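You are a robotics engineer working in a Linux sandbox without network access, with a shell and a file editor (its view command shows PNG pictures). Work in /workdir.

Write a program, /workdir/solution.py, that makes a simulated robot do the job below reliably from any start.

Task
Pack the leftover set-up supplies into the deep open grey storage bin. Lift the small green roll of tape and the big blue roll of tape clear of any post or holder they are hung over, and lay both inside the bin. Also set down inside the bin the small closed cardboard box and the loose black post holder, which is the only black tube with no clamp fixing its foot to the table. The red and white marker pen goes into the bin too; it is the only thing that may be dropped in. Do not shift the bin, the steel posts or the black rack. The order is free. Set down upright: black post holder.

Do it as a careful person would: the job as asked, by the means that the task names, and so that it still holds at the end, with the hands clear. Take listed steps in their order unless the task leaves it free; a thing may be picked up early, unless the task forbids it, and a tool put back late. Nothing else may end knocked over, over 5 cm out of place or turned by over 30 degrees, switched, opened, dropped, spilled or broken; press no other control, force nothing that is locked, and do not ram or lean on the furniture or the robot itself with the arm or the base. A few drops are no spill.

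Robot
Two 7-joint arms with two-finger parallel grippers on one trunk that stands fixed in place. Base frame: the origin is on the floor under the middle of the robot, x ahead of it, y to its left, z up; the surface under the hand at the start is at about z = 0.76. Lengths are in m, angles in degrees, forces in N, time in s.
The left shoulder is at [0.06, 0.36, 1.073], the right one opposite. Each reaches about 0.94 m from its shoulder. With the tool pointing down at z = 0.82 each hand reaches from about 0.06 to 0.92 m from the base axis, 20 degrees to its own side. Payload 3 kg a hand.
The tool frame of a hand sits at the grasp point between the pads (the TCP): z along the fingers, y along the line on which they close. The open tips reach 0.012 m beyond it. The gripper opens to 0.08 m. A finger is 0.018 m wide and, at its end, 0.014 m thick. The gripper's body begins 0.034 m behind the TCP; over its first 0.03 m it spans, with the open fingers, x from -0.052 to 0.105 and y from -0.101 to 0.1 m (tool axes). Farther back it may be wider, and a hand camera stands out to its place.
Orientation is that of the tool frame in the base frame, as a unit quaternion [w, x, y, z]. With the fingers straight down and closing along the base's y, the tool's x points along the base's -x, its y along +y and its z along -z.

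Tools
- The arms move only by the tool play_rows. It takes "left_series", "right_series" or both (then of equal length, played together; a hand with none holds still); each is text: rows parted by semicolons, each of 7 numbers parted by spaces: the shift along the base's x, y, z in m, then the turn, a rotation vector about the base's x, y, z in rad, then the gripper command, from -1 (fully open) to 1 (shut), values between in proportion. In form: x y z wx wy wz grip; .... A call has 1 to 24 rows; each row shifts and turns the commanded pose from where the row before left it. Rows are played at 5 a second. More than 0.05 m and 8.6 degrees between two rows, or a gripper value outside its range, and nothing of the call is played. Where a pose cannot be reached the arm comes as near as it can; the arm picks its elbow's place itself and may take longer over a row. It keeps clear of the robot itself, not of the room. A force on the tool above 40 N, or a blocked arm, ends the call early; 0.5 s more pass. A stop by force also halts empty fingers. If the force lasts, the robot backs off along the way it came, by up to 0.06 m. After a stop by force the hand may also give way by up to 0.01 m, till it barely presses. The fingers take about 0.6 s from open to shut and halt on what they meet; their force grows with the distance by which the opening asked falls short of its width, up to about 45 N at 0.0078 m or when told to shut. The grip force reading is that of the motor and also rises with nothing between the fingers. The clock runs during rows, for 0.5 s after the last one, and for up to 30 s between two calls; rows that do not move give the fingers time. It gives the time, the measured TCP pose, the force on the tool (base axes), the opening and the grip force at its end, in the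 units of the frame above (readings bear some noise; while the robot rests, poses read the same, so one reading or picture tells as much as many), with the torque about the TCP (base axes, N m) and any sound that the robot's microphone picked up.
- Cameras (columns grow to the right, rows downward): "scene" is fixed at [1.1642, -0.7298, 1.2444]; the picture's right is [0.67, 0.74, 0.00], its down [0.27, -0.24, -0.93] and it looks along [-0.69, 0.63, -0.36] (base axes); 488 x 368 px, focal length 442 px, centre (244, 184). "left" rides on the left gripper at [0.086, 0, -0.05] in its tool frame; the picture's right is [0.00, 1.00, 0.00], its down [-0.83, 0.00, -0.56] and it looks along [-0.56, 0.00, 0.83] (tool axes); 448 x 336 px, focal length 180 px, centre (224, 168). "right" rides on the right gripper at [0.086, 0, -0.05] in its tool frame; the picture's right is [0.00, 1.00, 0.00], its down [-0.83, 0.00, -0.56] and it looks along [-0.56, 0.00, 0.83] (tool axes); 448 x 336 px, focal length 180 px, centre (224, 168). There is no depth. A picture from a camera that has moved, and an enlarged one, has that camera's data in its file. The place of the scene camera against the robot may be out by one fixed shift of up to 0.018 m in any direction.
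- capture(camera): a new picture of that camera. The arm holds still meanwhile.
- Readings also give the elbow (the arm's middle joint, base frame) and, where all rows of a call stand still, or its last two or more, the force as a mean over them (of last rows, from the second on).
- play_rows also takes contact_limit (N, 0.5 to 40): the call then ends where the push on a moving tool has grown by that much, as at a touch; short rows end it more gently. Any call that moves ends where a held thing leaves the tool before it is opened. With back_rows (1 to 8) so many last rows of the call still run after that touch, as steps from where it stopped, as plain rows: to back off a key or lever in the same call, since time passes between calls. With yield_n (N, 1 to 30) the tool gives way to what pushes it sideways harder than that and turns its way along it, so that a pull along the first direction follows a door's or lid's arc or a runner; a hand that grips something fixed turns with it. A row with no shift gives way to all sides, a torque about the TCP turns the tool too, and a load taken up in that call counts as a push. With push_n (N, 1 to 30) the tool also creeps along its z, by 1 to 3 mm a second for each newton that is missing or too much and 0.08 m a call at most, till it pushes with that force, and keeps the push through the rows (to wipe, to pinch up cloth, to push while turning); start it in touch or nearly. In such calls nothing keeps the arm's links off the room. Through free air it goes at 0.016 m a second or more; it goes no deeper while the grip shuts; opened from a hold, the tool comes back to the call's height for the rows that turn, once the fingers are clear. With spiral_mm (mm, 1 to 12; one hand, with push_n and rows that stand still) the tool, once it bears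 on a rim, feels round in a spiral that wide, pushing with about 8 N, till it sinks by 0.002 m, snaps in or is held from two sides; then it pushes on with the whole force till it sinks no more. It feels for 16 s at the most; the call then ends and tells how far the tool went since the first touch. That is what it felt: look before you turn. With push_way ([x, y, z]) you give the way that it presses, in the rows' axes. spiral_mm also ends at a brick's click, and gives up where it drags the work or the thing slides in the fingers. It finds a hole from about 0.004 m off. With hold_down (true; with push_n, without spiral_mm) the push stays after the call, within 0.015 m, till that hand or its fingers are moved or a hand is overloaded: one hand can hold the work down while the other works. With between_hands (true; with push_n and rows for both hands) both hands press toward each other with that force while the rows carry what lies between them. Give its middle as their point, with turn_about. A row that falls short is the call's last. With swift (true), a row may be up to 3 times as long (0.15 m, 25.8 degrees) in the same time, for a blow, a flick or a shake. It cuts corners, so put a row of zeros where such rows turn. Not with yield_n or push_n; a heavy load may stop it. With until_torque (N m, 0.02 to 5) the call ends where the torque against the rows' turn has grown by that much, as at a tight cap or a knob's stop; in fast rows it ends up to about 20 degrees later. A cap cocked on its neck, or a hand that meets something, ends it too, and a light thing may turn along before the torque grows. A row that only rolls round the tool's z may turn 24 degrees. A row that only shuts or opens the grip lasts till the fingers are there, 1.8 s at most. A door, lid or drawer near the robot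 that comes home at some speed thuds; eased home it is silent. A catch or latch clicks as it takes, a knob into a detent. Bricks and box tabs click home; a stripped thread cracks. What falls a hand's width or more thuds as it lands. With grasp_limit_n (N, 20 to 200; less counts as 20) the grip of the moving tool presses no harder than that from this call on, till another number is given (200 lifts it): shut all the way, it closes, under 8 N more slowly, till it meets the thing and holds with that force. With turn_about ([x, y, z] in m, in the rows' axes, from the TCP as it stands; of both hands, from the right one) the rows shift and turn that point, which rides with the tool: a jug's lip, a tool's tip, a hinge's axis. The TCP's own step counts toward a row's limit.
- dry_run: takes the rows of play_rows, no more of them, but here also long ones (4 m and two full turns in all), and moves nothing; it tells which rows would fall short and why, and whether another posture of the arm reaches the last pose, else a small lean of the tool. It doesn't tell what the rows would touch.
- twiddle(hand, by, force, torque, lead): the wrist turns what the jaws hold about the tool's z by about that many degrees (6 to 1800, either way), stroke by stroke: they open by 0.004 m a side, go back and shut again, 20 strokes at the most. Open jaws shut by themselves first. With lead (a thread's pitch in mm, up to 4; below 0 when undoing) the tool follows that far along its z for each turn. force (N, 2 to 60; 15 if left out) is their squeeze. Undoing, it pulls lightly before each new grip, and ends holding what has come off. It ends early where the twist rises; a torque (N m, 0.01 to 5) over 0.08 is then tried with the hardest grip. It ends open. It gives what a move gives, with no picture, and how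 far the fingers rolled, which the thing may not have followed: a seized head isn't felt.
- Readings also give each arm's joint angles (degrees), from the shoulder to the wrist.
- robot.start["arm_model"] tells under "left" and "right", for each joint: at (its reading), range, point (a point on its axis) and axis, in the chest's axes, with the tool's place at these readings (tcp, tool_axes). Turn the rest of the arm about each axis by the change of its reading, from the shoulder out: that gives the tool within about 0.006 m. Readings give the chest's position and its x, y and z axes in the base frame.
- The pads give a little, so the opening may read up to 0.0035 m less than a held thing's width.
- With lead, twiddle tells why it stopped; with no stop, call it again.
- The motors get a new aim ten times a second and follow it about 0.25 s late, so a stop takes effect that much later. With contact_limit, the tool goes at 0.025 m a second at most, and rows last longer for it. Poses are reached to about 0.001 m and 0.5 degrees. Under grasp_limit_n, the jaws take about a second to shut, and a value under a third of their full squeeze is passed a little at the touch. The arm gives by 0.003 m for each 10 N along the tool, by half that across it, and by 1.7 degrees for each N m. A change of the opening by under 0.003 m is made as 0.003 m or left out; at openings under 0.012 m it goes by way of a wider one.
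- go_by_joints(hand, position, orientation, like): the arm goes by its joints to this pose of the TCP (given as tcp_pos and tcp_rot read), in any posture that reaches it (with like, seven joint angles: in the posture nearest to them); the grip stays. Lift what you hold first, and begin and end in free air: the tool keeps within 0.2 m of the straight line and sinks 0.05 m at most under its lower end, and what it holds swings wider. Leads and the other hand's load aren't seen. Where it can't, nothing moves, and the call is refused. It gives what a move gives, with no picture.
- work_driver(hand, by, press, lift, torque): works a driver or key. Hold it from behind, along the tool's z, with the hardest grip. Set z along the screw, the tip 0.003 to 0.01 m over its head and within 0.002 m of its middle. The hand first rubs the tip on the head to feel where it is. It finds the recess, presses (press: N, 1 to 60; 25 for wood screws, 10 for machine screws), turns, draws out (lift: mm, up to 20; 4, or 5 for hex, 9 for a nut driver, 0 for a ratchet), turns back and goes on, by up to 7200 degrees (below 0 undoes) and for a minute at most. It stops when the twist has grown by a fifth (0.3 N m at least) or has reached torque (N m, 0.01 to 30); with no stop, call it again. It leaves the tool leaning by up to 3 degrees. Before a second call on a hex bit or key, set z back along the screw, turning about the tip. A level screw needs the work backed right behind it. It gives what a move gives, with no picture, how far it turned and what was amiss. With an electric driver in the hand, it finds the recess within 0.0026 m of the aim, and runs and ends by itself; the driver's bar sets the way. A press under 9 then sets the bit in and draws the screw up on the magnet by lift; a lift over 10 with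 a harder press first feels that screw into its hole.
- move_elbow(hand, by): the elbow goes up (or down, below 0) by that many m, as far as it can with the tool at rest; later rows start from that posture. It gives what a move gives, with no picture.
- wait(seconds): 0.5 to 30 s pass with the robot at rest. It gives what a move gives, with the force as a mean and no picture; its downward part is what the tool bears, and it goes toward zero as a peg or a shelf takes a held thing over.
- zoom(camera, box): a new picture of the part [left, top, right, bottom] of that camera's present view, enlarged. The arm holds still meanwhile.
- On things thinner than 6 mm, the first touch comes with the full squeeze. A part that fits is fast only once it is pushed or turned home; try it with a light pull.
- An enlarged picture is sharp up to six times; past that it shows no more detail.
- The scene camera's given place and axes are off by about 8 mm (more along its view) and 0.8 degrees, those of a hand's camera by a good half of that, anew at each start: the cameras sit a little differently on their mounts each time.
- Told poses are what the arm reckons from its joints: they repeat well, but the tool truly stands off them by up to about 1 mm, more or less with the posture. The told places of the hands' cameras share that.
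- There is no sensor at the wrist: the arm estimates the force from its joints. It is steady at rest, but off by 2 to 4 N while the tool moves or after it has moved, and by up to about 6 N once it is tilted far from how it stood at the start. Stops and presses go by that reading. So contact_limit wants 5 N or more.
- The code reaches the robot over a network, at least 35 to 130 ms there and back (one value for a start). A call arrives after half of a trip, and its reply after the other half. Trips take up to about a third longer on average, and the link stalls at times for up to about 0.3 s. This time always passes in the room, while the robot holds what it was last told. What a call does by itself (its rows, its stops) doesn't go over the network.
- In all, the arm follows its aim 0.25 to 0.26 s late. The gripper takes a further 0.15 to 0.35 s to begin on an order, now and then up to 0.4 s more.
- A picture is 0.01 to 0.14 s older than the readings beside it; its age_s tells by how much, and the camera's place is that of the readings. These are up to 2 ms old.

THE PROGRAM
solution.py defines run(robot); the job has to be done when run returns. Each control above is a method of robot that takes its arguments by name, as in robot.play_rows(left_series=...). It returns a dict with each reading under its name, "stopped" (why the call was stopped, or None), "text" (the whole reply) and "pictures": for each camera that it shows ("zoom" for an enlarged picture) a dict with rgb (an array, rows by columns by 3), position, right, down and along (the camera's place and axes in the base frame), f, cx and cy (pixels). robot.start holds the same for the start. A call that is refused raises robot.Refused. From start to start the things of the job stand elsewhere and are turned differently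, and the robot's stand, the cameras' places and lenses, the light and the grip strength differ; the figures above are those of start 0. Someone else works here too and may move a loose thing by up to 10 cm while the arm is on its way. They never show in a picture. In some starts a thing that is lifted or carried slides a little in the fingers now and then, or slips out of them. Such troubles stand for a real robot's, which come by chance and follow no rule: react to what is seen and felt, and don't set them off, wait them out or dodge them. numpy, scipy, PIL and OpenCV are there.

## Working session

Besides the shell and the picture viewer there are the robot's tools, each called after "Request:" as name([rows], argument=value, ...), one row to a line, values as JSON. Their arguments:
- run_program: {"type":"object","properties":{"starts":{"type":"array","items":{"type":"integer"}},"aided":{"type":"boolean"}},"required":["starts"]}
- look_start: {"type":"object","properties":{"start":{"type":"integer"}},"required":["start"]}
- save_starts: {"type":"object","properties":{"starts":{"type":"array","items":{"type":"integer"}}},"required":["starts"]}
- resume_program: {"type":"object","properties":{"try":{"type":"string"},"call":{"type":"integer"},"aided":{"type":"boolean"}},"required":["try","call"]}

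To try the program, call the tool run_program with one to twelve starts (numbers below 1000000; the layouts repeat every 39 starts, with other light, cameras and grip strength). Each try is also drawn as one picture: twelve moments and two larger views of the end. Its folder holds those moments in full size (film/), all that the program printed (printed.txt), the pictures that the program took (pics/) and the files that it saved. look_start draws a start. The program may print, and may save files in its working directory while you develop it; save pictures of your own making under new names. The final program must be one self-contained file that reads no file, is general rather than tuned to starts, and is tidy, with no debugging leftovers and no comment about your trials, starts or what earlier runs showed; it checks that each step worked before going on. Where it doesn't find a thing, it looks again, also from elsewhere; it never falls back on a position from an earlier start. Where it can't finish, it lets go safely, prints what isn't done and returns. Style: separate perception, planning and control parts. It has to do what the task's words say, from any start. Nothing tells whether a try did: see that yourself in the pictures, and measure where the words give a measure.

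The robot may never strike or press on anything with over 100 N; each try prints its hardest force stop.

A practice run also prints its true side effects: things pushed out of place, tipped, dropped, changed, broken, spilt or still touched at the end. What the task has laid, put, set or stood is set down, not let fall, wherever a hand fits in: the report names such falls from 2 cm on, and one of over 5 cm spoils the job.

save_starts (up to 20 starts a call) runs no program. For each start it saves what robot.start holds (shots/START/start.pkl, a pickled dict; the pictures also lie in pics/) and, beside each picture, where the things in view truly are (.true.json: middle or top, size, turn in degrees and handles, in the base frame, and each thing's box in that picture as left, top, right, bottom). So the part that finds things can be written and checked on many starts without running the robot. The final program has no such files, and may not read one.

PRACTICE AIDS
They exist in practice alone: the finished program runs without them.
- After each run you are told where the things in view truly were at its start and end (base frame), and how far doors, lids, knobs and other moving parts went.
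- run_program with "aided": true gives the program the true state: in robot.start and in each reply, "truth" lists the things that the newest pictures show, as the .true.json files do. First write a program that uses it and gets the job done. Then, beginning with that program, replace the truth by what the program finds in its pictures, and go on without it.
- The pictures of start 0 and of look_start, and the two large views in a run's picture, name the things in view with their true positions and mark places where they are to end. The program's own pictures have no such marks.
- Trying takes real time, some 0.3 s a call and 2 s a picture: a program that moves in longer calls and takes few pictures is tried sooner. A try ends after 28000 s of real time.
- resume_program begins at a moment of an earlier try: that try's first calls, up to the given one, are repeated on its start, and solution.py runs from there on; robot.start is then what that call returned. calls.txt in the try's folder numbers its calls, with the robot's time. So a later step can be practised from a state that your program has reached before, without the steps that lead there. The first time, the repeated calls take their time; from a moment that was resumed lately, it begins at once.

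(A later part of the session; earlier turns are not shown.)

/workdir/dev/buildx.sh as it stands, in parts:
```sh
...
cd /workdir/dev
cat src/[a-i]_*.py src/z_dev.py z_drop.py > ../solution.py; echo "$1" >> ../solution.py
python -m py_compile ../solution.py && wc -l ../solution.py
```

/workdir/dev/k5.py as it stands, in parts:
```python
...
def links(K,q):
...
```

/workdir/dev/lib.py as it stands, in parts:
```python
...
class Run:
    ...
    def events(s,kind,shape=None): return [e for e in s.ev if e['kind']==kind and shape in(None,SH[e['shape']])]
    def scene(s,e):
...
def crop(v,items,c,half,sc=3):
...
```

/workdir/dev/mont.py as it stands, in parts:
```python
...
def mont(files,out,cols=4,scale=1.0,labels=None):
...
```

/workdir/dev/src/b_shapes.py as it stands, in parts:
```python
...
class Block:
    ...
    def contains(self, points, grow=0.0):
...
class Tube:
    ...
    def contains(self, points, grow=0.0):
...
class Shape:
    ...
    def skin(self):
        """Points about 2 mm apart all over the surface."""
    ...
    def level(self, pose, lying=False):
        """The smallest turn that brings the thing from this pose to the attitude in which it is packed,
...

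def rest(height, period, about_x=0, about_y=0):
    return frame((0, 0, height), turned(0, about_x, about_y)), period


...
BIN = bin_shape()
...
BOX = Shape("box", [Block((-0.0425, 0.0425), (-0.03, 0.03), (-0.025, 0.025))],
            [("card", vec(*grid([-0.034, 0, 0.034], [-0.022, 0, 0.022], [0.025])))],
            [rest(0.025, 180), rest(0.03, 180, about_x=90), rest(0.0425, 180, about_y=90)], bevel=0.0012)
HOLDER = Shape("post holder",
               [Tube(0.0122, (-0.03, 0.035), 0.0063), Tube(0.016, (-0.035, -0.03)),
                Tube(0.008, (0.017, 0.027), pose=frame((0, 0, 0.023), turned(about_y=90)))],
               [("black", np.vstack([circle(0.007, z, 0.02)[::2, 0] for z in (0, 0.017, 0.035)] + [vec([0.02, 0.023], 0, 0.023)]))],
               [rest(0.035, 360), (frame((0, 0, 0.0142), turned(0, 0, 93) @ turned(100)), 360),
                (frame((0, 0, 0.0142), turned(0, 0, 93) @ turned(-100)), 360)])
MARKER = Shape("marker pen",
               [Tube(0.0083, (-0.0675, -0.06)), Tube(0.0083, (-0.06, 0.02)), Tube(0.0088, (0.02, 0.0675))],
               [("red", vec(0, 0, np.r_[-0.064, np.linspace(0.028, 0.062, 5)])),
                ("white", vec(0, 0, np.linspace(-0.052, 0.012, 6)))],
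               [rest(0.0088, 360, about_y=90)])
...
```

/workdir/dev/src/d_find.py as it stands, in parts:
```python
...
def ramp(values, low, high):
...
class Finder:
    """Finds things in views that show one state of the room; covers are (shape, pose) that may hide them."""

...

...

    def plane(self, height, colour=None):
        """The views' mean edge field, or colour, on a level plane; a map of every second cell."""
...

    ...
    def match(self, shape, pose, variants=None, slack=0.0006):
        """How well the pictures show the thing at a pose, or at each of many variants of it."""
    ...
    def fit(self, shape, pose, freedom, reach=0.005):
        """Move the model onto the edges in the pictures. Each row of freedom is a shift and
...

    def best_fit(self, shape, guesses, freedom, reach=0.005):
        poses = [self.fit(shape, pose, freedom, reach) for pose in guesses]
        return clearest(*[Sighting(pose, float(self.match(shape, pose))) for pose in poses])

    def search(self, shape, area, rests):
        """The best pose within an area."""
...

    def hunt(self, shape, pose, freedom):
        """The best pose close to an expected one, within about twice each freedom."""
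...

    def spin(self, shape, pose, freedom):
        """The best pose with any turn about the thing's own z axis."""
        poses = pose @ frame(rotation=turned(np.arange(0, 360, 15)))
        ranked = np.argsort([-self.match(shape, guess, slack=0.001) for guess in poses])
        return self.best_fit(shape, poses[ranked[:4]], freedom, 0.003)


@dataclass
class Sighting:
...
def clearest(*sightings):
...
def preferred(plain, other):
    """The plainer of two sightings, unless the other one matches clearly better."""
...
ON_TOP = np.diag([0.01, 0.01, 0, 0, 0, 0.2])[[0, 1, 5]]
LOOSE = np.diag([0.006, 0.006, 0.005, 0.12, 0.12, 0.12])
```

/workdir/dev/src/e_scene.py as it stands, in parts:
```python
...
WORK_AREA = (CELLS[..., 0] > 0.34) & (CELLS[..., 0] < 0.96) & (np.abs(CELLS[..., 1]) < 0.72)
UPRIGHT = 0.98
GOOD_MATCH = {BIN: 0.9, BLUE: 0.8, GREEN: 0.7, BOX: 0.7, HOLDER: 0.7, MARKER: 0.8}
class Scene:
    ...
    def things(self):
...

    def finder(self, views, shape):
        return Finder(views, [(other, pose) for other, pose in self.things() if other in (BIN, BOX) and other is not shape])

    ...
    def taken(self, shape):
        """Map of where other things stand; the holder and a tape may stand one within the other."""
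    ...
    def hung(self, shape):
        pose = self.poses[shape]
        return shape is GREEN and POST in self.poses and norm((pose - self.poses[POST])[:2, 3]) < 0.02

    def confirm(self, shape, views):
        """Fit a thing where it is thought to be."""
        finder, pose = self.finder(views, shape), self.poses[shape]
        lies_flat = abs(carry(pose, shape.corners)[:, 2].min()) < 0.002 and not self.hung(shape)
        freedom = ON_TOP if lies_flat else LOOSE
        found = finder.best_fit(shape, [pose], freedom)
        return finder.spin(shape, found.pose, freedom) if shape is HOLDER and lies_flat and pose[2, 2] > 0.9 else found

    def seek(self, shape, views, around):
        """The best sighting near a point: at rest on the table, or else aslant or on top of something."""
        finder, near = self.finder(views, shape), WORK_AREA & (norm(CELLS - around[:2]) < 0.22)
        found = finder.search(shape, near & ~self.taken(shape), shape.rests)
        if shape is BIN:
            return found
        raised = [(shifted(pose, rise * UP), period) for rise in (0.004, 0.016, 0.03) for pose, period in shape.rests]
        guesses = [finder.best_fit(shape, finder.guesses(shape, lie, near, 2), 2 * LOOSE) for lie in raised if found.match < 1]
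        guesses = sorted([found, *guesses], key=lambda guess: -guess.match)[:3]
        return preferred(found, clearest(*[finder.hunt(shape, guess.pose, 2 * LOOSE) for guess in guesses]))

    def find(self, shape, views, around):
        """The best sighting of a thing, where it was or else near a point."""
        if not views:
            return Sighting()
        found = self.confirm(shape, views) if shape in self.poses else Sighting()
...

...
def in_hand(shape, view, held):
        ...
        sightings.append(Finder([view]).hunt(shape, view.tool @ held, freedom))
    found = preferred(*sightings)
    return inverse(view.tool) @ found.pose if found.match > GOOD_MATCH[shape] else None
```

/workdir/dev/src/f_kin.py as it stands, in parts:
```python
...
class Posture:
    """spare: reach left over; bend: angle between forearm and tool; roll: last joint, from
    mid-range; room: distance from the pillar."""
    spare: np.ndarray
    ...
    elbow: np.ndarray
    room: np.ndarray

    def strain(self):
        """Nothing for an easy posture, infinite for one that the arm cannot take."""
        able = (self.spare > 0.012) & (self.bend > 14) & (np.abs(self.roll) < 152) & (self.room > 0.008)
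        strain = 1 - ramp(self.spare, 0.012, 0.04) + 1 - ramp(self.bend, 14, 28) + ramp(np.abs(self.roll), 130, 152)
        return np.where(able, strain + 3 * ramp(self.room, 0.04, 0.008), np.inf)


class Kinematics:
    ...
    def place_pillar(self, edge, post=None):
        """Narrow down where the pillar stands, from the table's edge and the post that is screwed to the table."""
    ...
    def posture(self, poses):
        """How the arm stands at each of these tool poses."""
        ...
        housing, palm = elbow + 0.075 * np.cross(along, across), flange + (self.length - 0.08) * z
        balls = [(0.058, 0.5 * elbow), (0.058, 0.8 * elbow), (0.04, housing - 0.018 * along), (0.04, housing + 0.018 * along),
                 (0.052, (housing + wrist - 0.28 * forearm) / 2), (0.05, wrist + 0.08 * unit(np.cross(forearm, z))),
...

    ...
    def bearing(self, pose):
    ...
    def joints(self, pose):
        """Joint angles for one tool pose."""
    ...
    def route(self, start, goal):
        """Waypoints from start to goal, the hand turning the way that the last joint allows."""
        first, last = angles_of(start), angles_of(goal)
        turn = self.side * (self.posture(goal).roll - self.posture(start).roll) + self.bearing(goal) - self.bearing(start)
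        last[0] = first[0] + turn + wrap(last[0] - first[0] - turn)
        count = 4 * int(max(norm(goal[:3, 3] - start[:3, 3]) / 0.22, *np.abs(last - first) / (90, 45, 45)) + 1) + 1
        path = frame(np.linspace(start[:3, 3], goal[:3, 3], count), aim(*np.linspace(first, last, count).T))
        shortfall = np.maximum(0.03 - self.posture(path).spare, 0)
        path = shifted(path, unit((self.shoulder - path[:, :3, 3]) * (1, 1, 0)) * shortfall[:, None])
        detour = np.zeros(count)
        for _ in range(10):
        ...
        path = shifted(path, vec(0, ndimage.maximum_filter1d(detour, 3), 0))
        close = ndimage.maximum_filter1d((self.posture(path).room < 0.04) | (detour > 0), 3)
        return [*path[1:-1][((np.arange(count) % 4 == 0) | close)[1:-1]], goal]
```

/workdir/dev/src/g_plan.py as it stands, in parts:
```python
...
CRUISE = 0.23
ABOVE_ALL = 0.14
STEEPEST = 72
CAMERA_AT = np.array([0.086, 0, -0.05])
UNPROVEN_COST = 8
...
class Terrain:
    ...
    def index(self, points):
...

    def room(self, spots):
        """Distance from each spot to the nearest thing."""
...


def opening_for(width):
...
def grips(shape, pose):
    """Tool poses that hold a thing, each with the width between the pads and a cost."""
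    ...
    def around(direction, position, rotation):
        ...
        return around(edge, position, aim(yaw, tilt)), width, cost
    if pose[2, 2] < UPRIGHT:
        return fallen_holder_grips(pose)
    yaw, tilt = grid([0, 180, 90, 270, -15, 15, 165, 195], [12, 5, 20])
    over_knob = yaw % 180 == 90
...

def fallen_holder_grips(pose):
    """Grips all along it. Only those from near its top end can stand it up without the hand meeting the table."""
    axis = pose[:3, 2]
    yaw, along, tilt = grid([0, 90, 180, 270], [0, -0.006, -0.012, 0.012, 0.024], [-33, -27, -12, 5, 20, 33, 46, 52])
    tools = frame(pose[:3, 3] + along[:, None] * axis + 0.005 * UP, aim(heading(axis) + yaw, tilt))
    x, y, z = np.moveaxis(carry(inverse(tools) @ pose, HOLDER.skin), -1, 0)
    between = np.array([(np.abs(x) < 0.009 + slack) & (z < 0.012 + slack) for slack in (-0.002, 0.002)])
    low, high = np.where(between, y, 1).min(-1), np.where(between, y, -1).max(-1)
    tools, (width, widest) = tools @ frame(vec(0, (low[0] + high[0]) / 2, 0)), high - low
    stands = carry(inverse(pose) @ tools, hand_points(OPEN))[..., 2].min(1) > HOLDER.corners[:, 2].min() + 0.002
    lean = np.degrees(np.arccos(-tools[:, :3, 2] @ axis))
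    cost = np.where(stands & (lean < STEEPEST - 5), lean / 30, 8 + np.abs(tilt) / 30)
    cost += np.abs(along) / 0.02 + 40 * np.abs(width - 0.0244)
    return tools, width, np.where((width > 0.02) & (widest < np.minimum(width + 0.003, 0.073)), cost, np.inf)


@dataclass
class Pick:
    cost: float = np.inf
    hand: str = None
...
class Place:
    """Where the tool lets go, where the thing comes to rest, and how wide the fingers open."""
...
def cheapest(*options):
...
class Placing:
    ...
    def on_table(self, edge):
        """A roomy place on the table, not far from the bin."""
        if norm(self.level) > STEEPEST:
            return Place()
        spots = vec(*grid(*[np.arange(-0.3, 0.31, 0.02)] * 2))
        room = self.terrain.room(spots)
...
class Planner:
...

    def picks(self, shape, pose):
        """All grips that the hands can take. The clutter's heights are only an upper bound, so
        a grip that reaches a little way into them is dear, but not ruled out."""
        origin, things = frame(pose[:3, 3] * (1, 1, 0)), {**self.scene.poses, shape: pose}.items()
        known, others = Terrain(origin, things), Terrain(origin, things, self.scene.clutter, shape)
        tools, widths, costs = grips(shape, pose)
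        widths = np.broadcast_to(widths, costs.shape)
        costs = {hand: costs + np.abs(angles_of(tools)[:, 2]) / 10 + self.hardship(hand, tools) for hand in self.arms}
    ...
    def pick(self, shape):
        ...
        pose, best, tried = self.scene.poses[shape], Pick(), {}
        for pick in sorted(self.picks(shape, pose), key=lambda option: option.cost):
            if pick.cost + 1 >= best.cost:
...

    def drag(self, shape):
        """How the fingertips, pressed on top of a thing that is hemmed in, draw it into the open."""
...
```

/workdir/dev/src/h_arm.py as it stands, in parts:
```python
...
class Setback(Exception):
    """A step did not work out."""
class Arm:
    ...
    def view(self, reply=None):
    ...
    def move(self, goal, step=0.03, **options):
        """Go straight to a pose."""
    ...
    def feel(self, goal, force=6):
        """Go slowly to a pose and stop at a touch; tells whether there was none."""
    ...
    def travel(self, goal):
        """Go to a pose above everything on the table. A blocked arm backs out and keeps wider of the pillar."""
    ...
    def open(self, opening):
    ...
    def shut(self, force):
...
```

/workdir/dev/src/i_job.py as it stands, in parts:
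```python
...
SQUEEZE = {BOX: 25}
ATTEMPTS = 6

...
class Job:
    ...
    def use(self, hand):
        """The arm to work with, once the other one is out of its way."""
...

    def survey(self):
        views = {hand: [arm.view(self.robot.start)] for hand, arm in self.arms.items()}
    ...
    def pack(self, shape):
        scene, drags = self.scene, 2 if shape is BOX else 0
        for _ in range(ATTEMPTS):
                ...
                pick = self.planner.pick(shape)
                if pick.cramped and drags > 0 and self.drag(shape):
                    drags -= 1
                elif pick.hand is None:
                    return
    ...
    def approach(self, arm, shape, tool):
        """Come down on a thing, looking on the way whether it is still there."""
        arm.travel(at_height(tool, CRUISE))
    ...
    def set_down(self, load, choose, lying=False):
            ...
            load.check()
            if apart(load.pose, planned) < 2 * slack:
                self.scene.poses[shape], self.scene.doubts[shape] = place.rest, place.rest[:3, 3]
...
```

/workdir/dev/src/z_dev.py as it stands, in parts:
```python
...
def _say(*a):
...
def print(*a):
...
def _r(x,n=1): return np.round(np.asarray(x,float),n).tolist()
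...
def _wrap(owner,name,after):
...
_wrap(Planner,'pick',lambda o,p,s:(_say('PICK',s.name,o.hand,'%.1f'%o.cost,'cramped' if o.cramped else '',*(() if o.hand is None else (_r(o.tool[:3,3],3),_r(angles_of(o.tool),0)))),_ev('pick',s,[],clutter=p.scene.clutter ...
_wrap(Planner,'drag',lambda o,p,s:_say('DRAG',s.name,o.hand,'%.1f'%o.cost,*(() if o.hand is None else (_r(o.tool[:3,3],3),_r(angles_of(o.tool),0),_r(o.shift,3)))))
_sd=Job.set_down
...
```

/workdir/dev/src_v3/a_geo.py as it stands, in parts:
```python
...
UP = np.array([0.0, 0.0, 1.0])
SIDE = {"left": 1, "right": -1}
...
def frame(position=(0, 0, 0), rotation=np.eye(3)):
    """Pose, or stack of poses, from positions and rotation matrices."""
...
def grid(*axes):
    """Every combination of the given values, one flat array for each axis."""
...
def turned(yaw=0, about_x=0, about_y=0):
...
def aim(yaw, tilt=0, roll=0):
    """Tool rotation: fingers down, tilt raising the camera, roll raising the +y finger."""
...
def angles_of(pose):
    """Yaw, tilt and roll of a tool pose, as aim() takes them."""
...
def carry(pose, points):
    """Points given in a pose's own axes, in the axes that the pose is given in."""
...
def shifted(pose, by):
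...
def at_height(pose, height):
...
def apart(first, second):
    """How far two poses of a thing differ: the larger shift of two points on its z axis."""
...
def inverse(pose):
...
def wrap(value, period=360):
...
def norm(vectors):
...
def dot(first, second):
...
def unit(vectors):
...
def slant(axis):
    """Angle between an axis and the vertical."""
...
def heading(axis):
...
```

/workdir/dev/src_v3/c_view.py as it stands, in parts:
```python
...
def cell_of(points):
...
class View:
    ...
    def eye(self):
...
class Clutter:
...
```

View /workdir/dev/v/a.png

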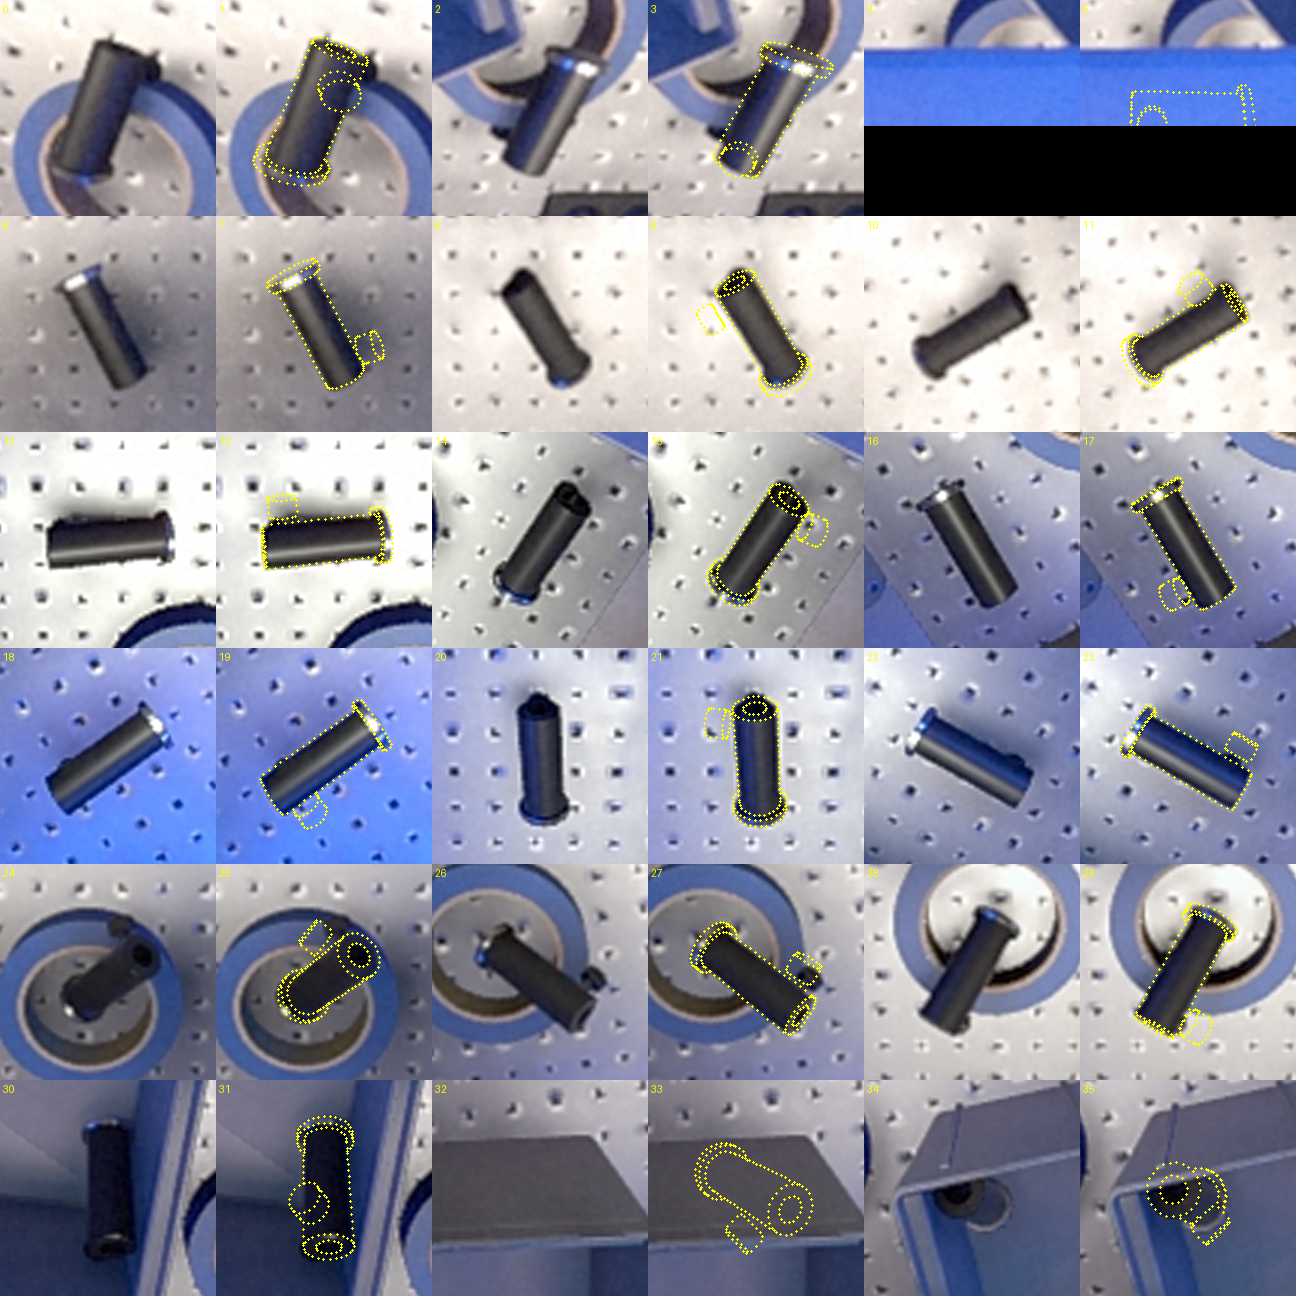

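```bash
cd /workdir/dev; python - <<'E'
def sub(f,a,b,n=1):
    s=open(f).read(); assert s.count(a)>=1,(f,a); open(f,'w').write(s.replace(a,b,n))
def between(f,a,b,new):
    s=open(f).read(); i=s.index(a); j=s.index(b,i); open(f,'w').write(s[:i]+new+s[j:])
B='src/b_shapes.py'; D='src/d_find.py'; E='src/e_scene.py'; F='src/f_kin.py'; G='src/g_plan.py'; H='src/h_arm.py'; I='src/i_job.py'
sub(B,'''def rest(height, period, about_x=0, about_y=0):
    return frame((0, 0, height), turned(0, about_x, about_y)), period
''','''def rest(height, period, about_x=0, about_y=0, spin=0):
    return frame((0, 0, height), turned(0, about_x, about_y) @ turned(spin)), period
''')
between(B,"               [rest(0.035, 360), (frame","MARKER = Shape",'''               [rest(0.035, 360), rest(0.0142, 360, 0, 93, 100), rest(0.0142, 360, 0, 93, -100),
                rest(0.021, 360, 0, 79), rest(0.028, 360, 0, 55)])
''')
between(D,"    def best_fit(","    def search(",'''    def best_fit(self, shape, guesses, freedom, reach=0.005):
        poses = [self.fit(shape, pose, freedom, reach) for pose in guesses]
        return clearest(*[Sighting(pose, float(self.match(shape, pose)) - self.misgiving(shape, pose)) for pose in poses])

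''')
between(D,"    def spin(","@dataclass",'''    def spin(self, shape, pose, freedom):
        """The best pose with any turn about the thing's own z axis and, if it lies, either way round."""
        poses = pose @ frame(rotation=turned(*grid(np.arange(0, 360, 15), [0, 180] if pose[2, 2] < 0.3 else 0)))
        ranked = np.argsort([-self.match(shape, guess, slack=0.001) for guess in poses])
        return self.best_fit(shape, poses[ranked[:len(poses) // 6]], freedom, 0.003)


''')
between(D,'    """Finds things in views that',"    def plane(",'''    """Finds things in views that show one state of the room. covers are the shapes and poses that may
    hide them, and misgiving tells how much less a match counts at a pose."""

    PAD = 40

    def __init__(self, views, covers=(), misgiving=lambda shape, pose: 0):
        self.views, self.covers, self.misgiving, self.planes = views, covers, misgiving, {}

''')
between(E,"    def finder(","    def survey(",'''    def finder(self, views, shape, **options):
        covers = [(other, pose) for other, pose in self.things() if other in (BIN, BOX) and other is not shape]
        return Finder(views, covers, **options)

    def misgiving(self, shape, pose):
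        """A thing can hardly be within another one, or where something else has always stood."""
        points = carry(pose, shape.probes)
        clash = any(shape.contains(carry(inverse(pose) @ place, other.skin), -0.003).any()
                    for other, place in self.things() if other is not shape and other not in self.doubts)
        return 0.25 * (clash + np.mean(self.clutter.heights()[cell_of(points)] > points[:, 2]))

''')
between(E,"    def confirm(","    def find(",'''    def confirm(self, shape, views):
        """Fit a thing where it is thought to be."""
        finder, pose = self.finder(views, shape), self.poses[shape]
        lies_flat = abs(carry(pose, shape.corners)[:, 2].min()) < 0.002 and slant(pose[:3, 2]) % 90 < 0.5
        freedom = ON_TOP if lies_flat else LOOSE
        found = finder.best_fit(shape, [pose], freedom)
        return finder.spin(shape, found.pose, freedom) if shape is HOLDER else found

    def seek(self, shape, views, around):
        """The best sighting near a point: at rest on the table, or else aslant or on top of something."""
        finder = self.finder(views, shape, misgiving=self.misgiving)
        near = WORK_AREA & (norm(CELLS - around[:2]) < 0.22)
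        found = finder.search(shape, near & ~self.taken(shape), shape.rests)
        if shape is BIN:
            return found
        raised = [(shifted(pose, rise * UP), period) for rise in (0.004, 0.016, 0.03) for pose, period in shape.rests]
        guesses = [finder.best_fit(shape, finder.guesses(shape, lie, near, 3), 2 * LOOSE) for lie in raised if found.match < 1]
        guesses = [finder.hunt(shape, guess.pose, 2 * LOOSE) for guess in sorted([found, *guesses], key=lambda g: -g.match)[:4]]
        if shape is HOLDER:
            guesses = [finder.spin(shape, guess.pose, LOOSE) for guess in guesses]
        return preferred(found, clearest(*guesses))

''')
sub(E,'''    found = preferred(*sightings)
''','''    found = preferred(*sightings)
    if shape is HOLDER:
        found = preferred(found, Finder([view]).spin(shape, found.pose, freedom / 3))
''')
E
cat > r8.py <<'E'
from lib import *
ims=[]
for d in sorted(glob.glob('/workdir/runs/020_*'))+['017_start93']:
    R=Run(d); seen=[]
    for e in R.events('seek',HOLDER):
        V=[R.view(n) for n in e['views']]; t=V[0].truth['post holder']; c=np.array(t['centre'])-TABLE
        if any(norm(c-s)<.01 for s in seen) and e is not R.events('seek',HOLDER)[1]: continue
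        seen.append(c); S=R.scene(e); S.poses.pop(HOLDER,None); t0=time.time(); f=S.seek(HOLDER,V,e['around'])
        F=S.finder(V,HOLDER); flip=F.best_fit(HOLDER,f.pose@frame(rotation=turned(np.arange(0,360,45),180)),LOOSE,.003).match
        print(len(ims)//3,R.d[-8:],e['views'],'old %.2f new %.2f flip %.2f'%(e['match'],f.match,flip),((carry(f.pose,np.array([[.0055,0,0]]))[0]-c)*1000).round(1),'tilt %.0f/%d'%(np.degrees(np.arccos(f.pose[2,2])),t['tilt']),'%.0fs'%(time.time()-t0),flush=True)
        ims+=[crop(v,[(HOLDER,f.pose)],c,30,2.4) for v in V]
mont(ims,'v/a.png',9)
E
python r8.py
```

```text
0 start119 [21, 22, 23] old 0.91 new 0.94 flip 0.81 [ 3.  -1.1 -1.1] tilt 82/90 33s
1 start119 [24, 25, 26] old 0.88 new 0.99 flip 0.75 [-0.3  4.4  1.5] tilt 92/90 31s
2 start119 [34, 35, 36] old 1.07 new 1.17 flip 0.94 [-0.9  1.8 -1.4] tilt 79/79 12s
3 start122 [21, 22, 23] old 1.09 new 1.09 flip 0.78 [0.8 0.6 0.2] tilt 69/68 31s
4 start122 [28, 29, 30] old 1.08 new 1.08 flip 0.77 [0.4 1.1 0.9] tilt 70/68 29s
5 start123 [21, 22, 23] old 0.94 new 1.01 flip 0.63 [ 5.2  1.  -0. ] tilt 90/90 32s
6 start123 [24, 25, 26] old 0.96 new 1.07 flip 0.84 [ 0.1 -0.6 -1.2] tilt 90/90 33s
7 start123 [34, 35, 36] old 0.99 new 1.12 flip 0.81 [-1.7 -0.6 -1.4] tilt 79/79 11s
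8 start123 [44, 45, 46] old 0.95 new 1.10 flip 0.73 [-0.4  0.5 -1.4] tilt 79/79 11s
9 start123 [77, 78, 79] old 0.91 new 1.06 flip 0.81 [-0.6  0.3 -1.4] tilt 79/79 12s
10 start124 [22, 23, 24] old 0.96 new 0.95 flip 0.76 [-0.4  1.3  1.2] tilt 93/93 33s
11 start124 [32, 33, 34] old 0.99 new 0.99 flip 0.95 [-0.2  0.7  1.2] tilt 93/93 33s
12 start126 [22, 23, 24] old 0.95 new 1.13 flip 0.94 [ 2.3 -0.2 -1.3] tilt 27/31 29s
13 start126 [25, 26, 27] old 0.92 new 0.95 flip 0.66 [-103.  -206.8  -23.8] tilt 90/31 28s
14 start127 [21, 22, 23] old 0.81 new 0.88 flip 0.37 [-26.9  14.7  -0.4] tilt 108/56 32s
15 start127 [24, 25, 26] old 0.92 new 1.14 flip 0.80 [-0.5 -0.5 -0.3] tilt 58/56 33s
16 start127 [64, 65, 66] old 0.97 new 0.97 flip 0.87 [ 0.5 -0.7  1.2] tilt 93/93 34s
17 start128 [21, 22, 23] old 0.97 new 1.08 flip 0.85 [ 1.7 -4.8 -1.8] tilt 91/90 32s
18 start128 [24, 25, 26] old 0.97 new 1.10 flip 0.82 [ 0.1 -1.3 -1.9] tilt 90/90 32s
19 start128 [33, 34, 35] old 0.95 new 0.94 flip 0.90 [ 0.5 -1.   1.2] tilt 93/93 31s
Still running in the background as job /tmp/bash_jobs.1000/db52ff0240f9 (pid 6340).
```

```bash
cat /tmp/bash_jobs.1000/db52ff0240f9/stdout | tail -8; cat /tmp/bash_jobs.1000/db52ff0240f9/rc; cat /tmp/bash_jobs.1000/db52ff0240f9/stderr | tail
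```

```text
16 start127 [64, 65, 66] old 0.97 new 0.97 flip 0.87 [ 0.5 -0.7  1.2] tilt 93/93 34s
17 start128 [21, 22, 23] old 0.97 new 1.08 flip 0.85 [ 1.7 -4.8 -1.8] tilt 91/90 32s
18 start128 [24, 25, 26] old 0.97 new 1.10 flip 0.82 [ 0.1 -1.3 -1.9] tilt 90/90 32s
19 start128 [33, 34, 35] old 0.95 new 0.94 flip 0.90 [ 0.5 -1.   1.2] tilt 93/93 31s
20 start129 [22, 23, 24] old 1.05 new 1.06 flip 0.74 [-1.2 -0.6 -1.2] tilt 67/66 28s
21 start129 [30, 31, 32] old 1.20 new 1.16 flip 0.87 [ 0.  -0.5 -0. ] tilt nan/0 10s
22 _start93 [31, 32, 33] old 0.94 new 0.92 flip 0.71 [-0.4 -0.   1.2] tilt 93/93 31s
23 _start93 [76, 77, 78] old 0.99 new 0.99 flip 0.92 [-1.   0.9  1.2] tilt 93/93 30s
0
/workdir/dev/r8.py:10: RuntimeWarning: invalid value encountered in arccos
  print(len(ims)//3,R.d[-8:],e['views'],'old %.2f new %.2f flip %.2f'%(e['match'],f.match,flip),((carry(f.pose,np.array([[.0055,0,0]]))[0]-c)*1000).round(1),'tilt %.0f/%d'%(np.degrees(np.arccos(f.pose[2,2])),t['tilt']),'%.0fs'%(time.time()-t0),flush=True)
```

View /workdir/dev/v/a.png

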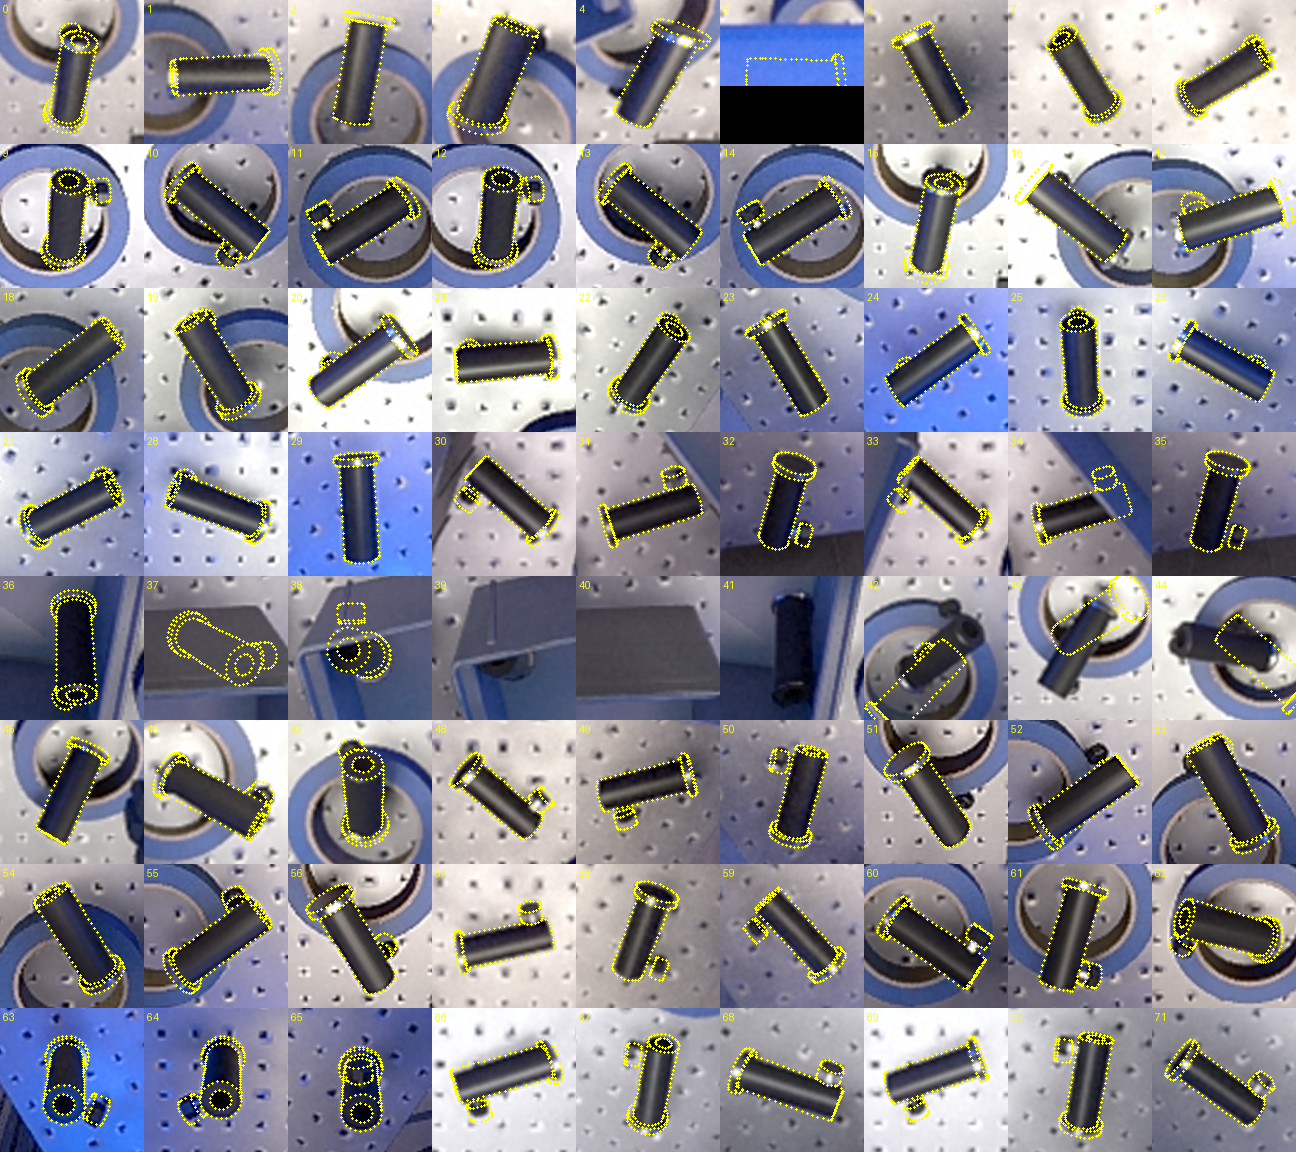

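```bash
cd /workdir/dev; cat > ed.py <<'E'
def sub(f,a,b,n=1):
    s=open(f).read(); assert s.count(a)>=1,(f,a); open(f,'w').write(s.replace(a,b,n))
def between(f,a,b,new):
    s=open(f).read(); i=s.index(a); j=s.index(b,i); open(f,'w').write(s[:i]+new+s[j:])
A='src/a_geo.py'; B='src/b_shapes.py'; C='src/c_view.py'; D='src/d_find.py'; E='src/e_scene.py'; F='src/f_kin.py'; G='src/g_plan.py'; H='src/h_arm.py'; I='src/i_job.py'; Z='src/z_dev.py'
E
python - <<'E'
from ed import *
between(D,"    def spin(","@dataclass",'''    def spin(self, pose, freedom):
        """The best pose of the holder with its knob anywhere round it and, if it lies, its foot at either end."""
        sightings = []
        for way in (pose, pose @ frame((0, 0, 0.005), turned(0, 180)))[:1 + (pose[2, 2] < 0.3)]:
            poses = way @ frame(rotation=turned(np.arange(0, 360, 15)))
            ranked = np.argsort([self.misgiving(HOLDER, guess) - self.match(HOLDER, guess, slack=0.001) for guess in poses])
            sightings.append(self.best_fit(HOLDER, poses[ranked[:4]], freedom, 0.003))
        return clearest(*sightings)


''')
between(E,"    def finder(","    def survey(",'''    def finder(self, views, shape, wary=False):
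        covers = [(other, pose) for other, pose in self.things() if other in (BIN, BOX) and other is not shape]
        return Finder(views, covers, self.misgiving) if wary else Finder(views, covers)

    def misgiving(self, shape, pose):
        """A thing can hardly reach into the table or another thing, or be where something else has always stood."""
        points = carry(pose, shape.probes)
        clash = any(shape.contains(carry(inverse(pose) @ place, other.skin[::3]), -0.003).any()
                    for other, place in self.things() if other is not shape and other not in self.doubts)
        crowding = np.mean(self.clutter.heights()[cell_of(points)] > points[:, 2] + 0.005)
        return 0.25 * ((clash or points[:, 2].min() < -0.005) + crowding)

''')
sub(E,'''        finder, pose = self.finder(views, shape), self.poses[shape]
        lies_flat''','''        pose = self.poses[shape]
        finder = self.finder(views, shape, wary=shape is HOLDER and pose[2, 2] < UPRIGHT)
        lies_flat''')
sub(E,"finder.spin(shape, found.pose, freedom) if","finder.spin(found.pose, freedom) if")
sub(E,'''        finder = self.finder(views, shape, misgiving=self.misgiving)
        near = WORK_AREA & (norm(CELLS - around[:2]) < 0.22)
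''','''        finder, near = self.finder(views, shape, wary=True), WORK_AREA & (norm(CELLS - around[:2]) < 0.22)
''')
sub(E,"finder.spin(shape, guess.pose, LOOSE)","finder.spin(guess.pose, LOOSE)")
sub(E,".spin(shape, found.pose, freedom / 3)",".spin(found.pose, freedom / 3)")
# posture
sub(F,'''    mid-range; room: distance from the pillar."""''','''    mid-range; room: distance from the pillar; low: height of the forearm's lowest point."""''')
sub(F,"    room: np.ndarray\n","    room: np.ndarray\n    low: np.ndarray\n")
sub(F,"& (self.room > 0.008)\n","& (self.room > 0.008) & (self.low > 0.105)\n")
sub(F,"strain + 3 * ramp(self.room, 0.04, 0.008), np.inf)","strain + 3 * ramp(self.room, 0.04, 0.008) + 4 * ramp(self.low, 0.14, 0.105), np.inf)")
between(F,"        balls = [(0.058","    def room(",'''        arm = [(0.058, 0.5 * elbow), (0.058, 0.8 * elbow), (0.04, housing - 0.018 * along), (0.04, housing + 0.018 * along),
               (0.052, (housing + wrist - 0.28 * forearm) / 2), (0.05, wrist + 0.08 * unit(np.cross(forearm, z))),
               *[(0.06, wrist - back * forearm) for back in (0.28, 0.21, 0.14, 0.07, 0)]]
        hand = [(0.065, flange - 0.02 * z), (0.08, flange + 0.08 * z),
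                (0.045, palm + 0.07 * y), (0.045, palm - 0.07 * y), (0.035, palm + 0.085 * x)]
        return Posture(spare=self.upper + self.fore - span[..., 0], bend=np.degrees(np.arccos(dot(forearm, z).clip(-1, 1))),
                       roll=wrap(roll - self.roll_middle), elbow=self.shoulder + elbow, room=self.room(arm + hand),
                       low=self.shoulder[2] + np.min([place[..., 2] - radius for radius, place in arm], 0))

''')
between(F,'        """Waypoints from start to goal','        shortfall =','''        """Waypoints from start to goal, the hand turning the way that the last joint allows.
        A steeply tilted hand makes the way nearly upright."""
        first, last = (angles_of(pose).clip((-180, -30, -30), (180, 30, 30)) for pose in (start, goal))
        ends = frame([start[:3, 3], goal[:3, 3]], aim(*np.transpose([first, last])))
        turn = np.diff(self.side * self.posture(ends).roll + self.bearing(ends))[0]
        last[0] = first[0] + turn + wrap(last[0] - first[0] - turn)
        count = 4 * int(max(norm(goal[:3, 3] - start[:3, 3]) / 0.22, abs(last[0] - first[0]) / 90) + 1) + 1
        path = frame(np.linspace(start[:3, 3], goal[:3, 3], count), aim(*np.linspace(first, last, count).T))
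''')
sub(F,'''        close = ndimage.maximum_filter1d((self.posture(path).room < 0.04) | (detour > 0), 3)
        return [*path[1:-1][((np.arange(count) % 4 == 0) | close)[1:-1]], goal]''','''        stops = ndimage.maximum_filter1d((self.posture(path).room < 0.04) | (detour > 0), 3) | (np.arange(count) % 4 == 0)
        stops[[0, -1]] = apart(ends[0], start) > 0.005, apart(ends[1], goal) > 0.005
        return [*path[stops], goal]''')
# grips
between(G,"def fallen_holder_grips","@dataclass",'')
sub(G,'''    if pose[2, 2] < UPRIGHT:
        return fallen_holder_grips(pose)
''','''    if pose[2, 2] < 0.8:
        return fallen_holder_grips(pose)
''')
sub(G,'''@dataclass
class Pick:''','''def fallen_holder_grips(pose):
    """Grips of the tube between foot and knob. Only those from well towards its top end can stand it up."""
    axis = pose[:3, 2]
    yaw, tilt = grid([0, 180], [52, 46, 33, 20, 5, -12, -27, -33])
    flat = frame(pose[:3, 3], HOLDER.level(pose, lying=True).T @ turned(heading(axis)))
    stands = np.where(yaw == 0, tilt > 40, tilt < -25)
    return flat @ frame((-0.005, 0, 0.005), aim(yaw, tilt)), 0.0244, np.where(stands, 52 - np.abs(tilt), 160 + np.abs(tilt)) / 20


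def turning_grips(shape, pose):
    """Grips askew across a rod that lies: closing the fingers turns it into line with them."""
    skew, yaw, tilt = grid([-55, -40, -25, 25, 40, 55], [0, 180], [0, 12, 25, 35, 45])
    tools = frame(pose[:3, 3] + 0.008 * UP, aim(heading(pose[:3, 2]) + yaw + skew, tilt))
    skew = np.radians(np.abs(skew))
    return tools, 2 * shape.parts[0].radius / np.cos(skew) + 0.02 * np.tan(skew), 3 * skew + tilt / 30


@dataclass
class Pick:''')
sub(G,'''    def picks(self, shape, pose):
        """All grips that the hands can take.''','''    def picks(self, shape, grips_of):
        """All of some grips that the hands can take.''')
sub(G,'''        origin, things = frame(pose[:3, 3] * (1, 1, 0)), {**self.scene.poses, shape: pose}.items()
''','''        pose, things = self.scene.poses[shape], self.scene.things()
        origin = frame(pose[:3, 3] * (1, 1, 0))
''')
sub(G,"= grips(shape, pose)\n        widths","= grips_of(shape, pose)\n        widths")
sub(G,"sorted(self.picks(shape, pose),","sorted(self.picks(shape, grips),")
sub(G,'''    def drag(self, shape):''','''    def turn(self, shape):
        """How a rod that lies so that no hand fits across it is turned where it lies."""
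        lies = shape in (HOLDER, MARKER) and slant(self.scene.poses[shape][:3, 2]) > 60
        return cheapest(Pick(), *self.picks(shape, turning_grips)) if lies else Pick()

    def drag(self, shape):''')
sub(G,'''        if norm(self.level) > STEEPEST:
            return Place()
''','')
sub(G,"STEEPEST = 72\n","")
# job
sub(I,'''                if pick.cramped and drags > 0 and self.drag(shape):
                    drags -= 1
''','''                if pick.cramped and shifts > 0 and (self.drag if shape is BOX else self.turn)(shape):
                    shifts -= 1
''')
sub(I,"scene, drags = self.scene, 2 if shape is BOX else 0","scene, shifts = self.scene, 2")
sub(I,"ATTEMPTS = 6","ATTEMPTS = 8")
between(I,'        """Come down on a thing, looking','    def drag(','''        """Come down on a thing, looking from above on the way whether it is still there."""
        lowest = max(0.045 - tool[2, :3] @ CAMERA_AT, 0)
        arm.travel(at_height(tool, CRUISE))
        arm.move(at_height(tool, max(ABOVE_ALL, tool[2, 3] + lowest + 0.05) + 0.02))
        for height in (lowest + 0.035, lowest):
            free = arm.feel(shifted(tool, height * UP))
            found = self.scene.confirm(shape, [arm.view()])
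            shift = (found.pose - self.scene.poses[shape])[:3, 3] * (1, 1, 0)
            if found.match < GOOD_MATCH[shape] or norm(shift) > 0.005:
                raise Setback("it is no longer where it was")
            if not free:
                break
        if not (free and arm.feel(shifted(tool, shift / 2))):
            self.planner.failures.append(tool)
            raise Setback("the hand met something on its way down")

    def turn(self, shape):
        """Turn a rod where it lies; tells whether there was a way to."""
        pick = self.planner.turn(shape)
        if pick.cramped:
            return False
        arm = self.use(pick.hand)
        arm.open(opening_for(pick.width))
        self.approach(arm, shape, pick.tool)
        arm.shut(20)
        arm.open(opening_for(pick.width))
        return True

''')
sub(I,"if apart(load.pose, planned) < 2 * slack:","if apart(load.pose, planned) < (0.016 if lying else 2 * slack):")
sub(Z,"_wrap(Planner,'drag'","_wrap(Planner,'turn',lambda o,p,s:_say('TURN',s.name,o.hand,'%.1f'%o.cost,o.cramped,*(() if o.hand is None else (_r(o.tool[:3,3],3),_r(angles_of(o.tool),0)))))\n_wrap(Planner,'drag'")
E
sed -i "s/|DRAG|/|DRAG|TURN|/" sumr.py
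cat > k7.py <<'E'
from lib import *
R=Run('017_start93'); rng=np.random.default_rng(0)
for h,K in R.K.items():
    K.place_pillar(.41,frame((.7,.38,0)))
    n=0; bad=0; q5=[]
    while n<150:
        p=frame((rng.uniform(.43,.8),rng.uniform(-.6,.6),.035),aim(rng.uniform(-180,180),rng.choice([-44,-38,57,63,52,-33,35])))
        if not np.isfinite(max(K.posture(p).strain(),K.posture(at_height(p,CRUISE)).strain())): continue
        n+=1
        for w in K.route(frame((.55,SIDE[h]*.15,CRUISE),aim(0,12)),at_height(p,CRUISE)):
            q=K.joints(w); links=[np.eye(4)]
            for pt,ro in zip(K.points,Rotation.from_rotvec(unit(K.model['axis'])*np.radians(q-K.model['at'])[:,None]).as_matrix()): links.append(links[-1]@frame(pt-ro@pt,ro))
            e=abs(links[7]@K.tool-w).max(); de=norm(carry(links[3],K.points[3:4])[0]-K.posture(w).elbow); q5.append(q[4])
            if e>.004 or de>.03: bad+=1; print(h,w[:3,3].round(2),angles_of(w).round(),q.round(),round(e,3),round(de,3),'bend %.0f'%K.posture(w).bend)
    print(h,'bad',bad,'of',len(q5),np.percentile(np.abs(q5),[50,90,99,100]).round())
E
timeout 500 python k7.py | tail -40
```

```text
left [0.43 0.33 0.23] [172.  30.   0.] [-11. -23.  31. 169.  75.   6. 119.] 0.034 0.077 bend 13
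left [0.43 0.33 0.23] [172.  63.   0.] [ -6. -33.  14. 169. 164.  21.  21.] 0.01 0.04 bend 20
left [0.78 0.26 0.23] [148.  30.  -0.] [ 33.  30. -29. 102.  51.  32. 119.] 0.007 0.058 bend 25
left [ 0.71 -0.01  0.23] [124.  30.   0.] [ 48.  31. -23.  98.  47.  34. 119.] 0.005 0.045 bend 28
left [0.54 0.03 0.23] [127.  30.   0.] [ 72.   7. -36. 135.  50.  15. 119.] 0.012 0.024 bend 14
left [0.54 0.03 0.23] [146.  63.   0.] [ -20.   11.   56.  130. -164.   20.  -22.] 0.017 0.047 bend 19
left [ 0.69 -0.07  0.23] [120.  30.   0.] [ 59.  36. -32.  93.  53.  37. 119.] 0.008 0.066 bend 29
left [0.43 0.34 0.23] [-177.   30.    0.] [   3.  -30.   -4.  174.  -23.    7. -157.] 0.01 0.035 bend 12
left [0.43 0.34 0.23] [-177.   52.    0.] [-18. -31.  30. 161. 164.   5.  34.] 0.01 0.09 bend 14
left bad 9 of 383 [ 28.  64. 143. 164.]
right [ 0.65 -0.48  0.23] [179.  30.   0.] [  -0.    6.   -8.  134.   24.   11. -209.] 0.007 0.027 bend 13
right [ 0.63 -0.07  0.23] [-160.   63.    0.] [  54.   22.  -26.  131.    8.  -33. -174.] 0.033 0.06 bend 16
right [ 0.49 -0.24  0.23] [174.  63.   0.] [ 160.   20. -141.  156. -141.   23.  -15.] 0.006 0.095 bend 33
right [0.78 0.04 0.23] [-129.   30.    0.] [  18.   44.   14.   76.    5.   33. -209.] 0.003 0.038 bend 35
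right [ 0.77 -0.26  0.23] [-152.   30.    0.] [ 43.  31. -41. 105.  57.  33. 119.] 0.004 0.034 bend 28
right [ 0.58 -0.23  0.23] [-174.   63.    0.] [ 101.   14.  -83.  151.    7.  -33. -168.] 0.069 0.09 bend 22
right [ 0.71 -0.43  0.23] [154.  63.   0.] [  37.   30.  -35.  130.   35.  -33. -180.] 0.009 0.071 bend 16
right bad 7 of 431 [ 27.  67. 106. 149.]
```

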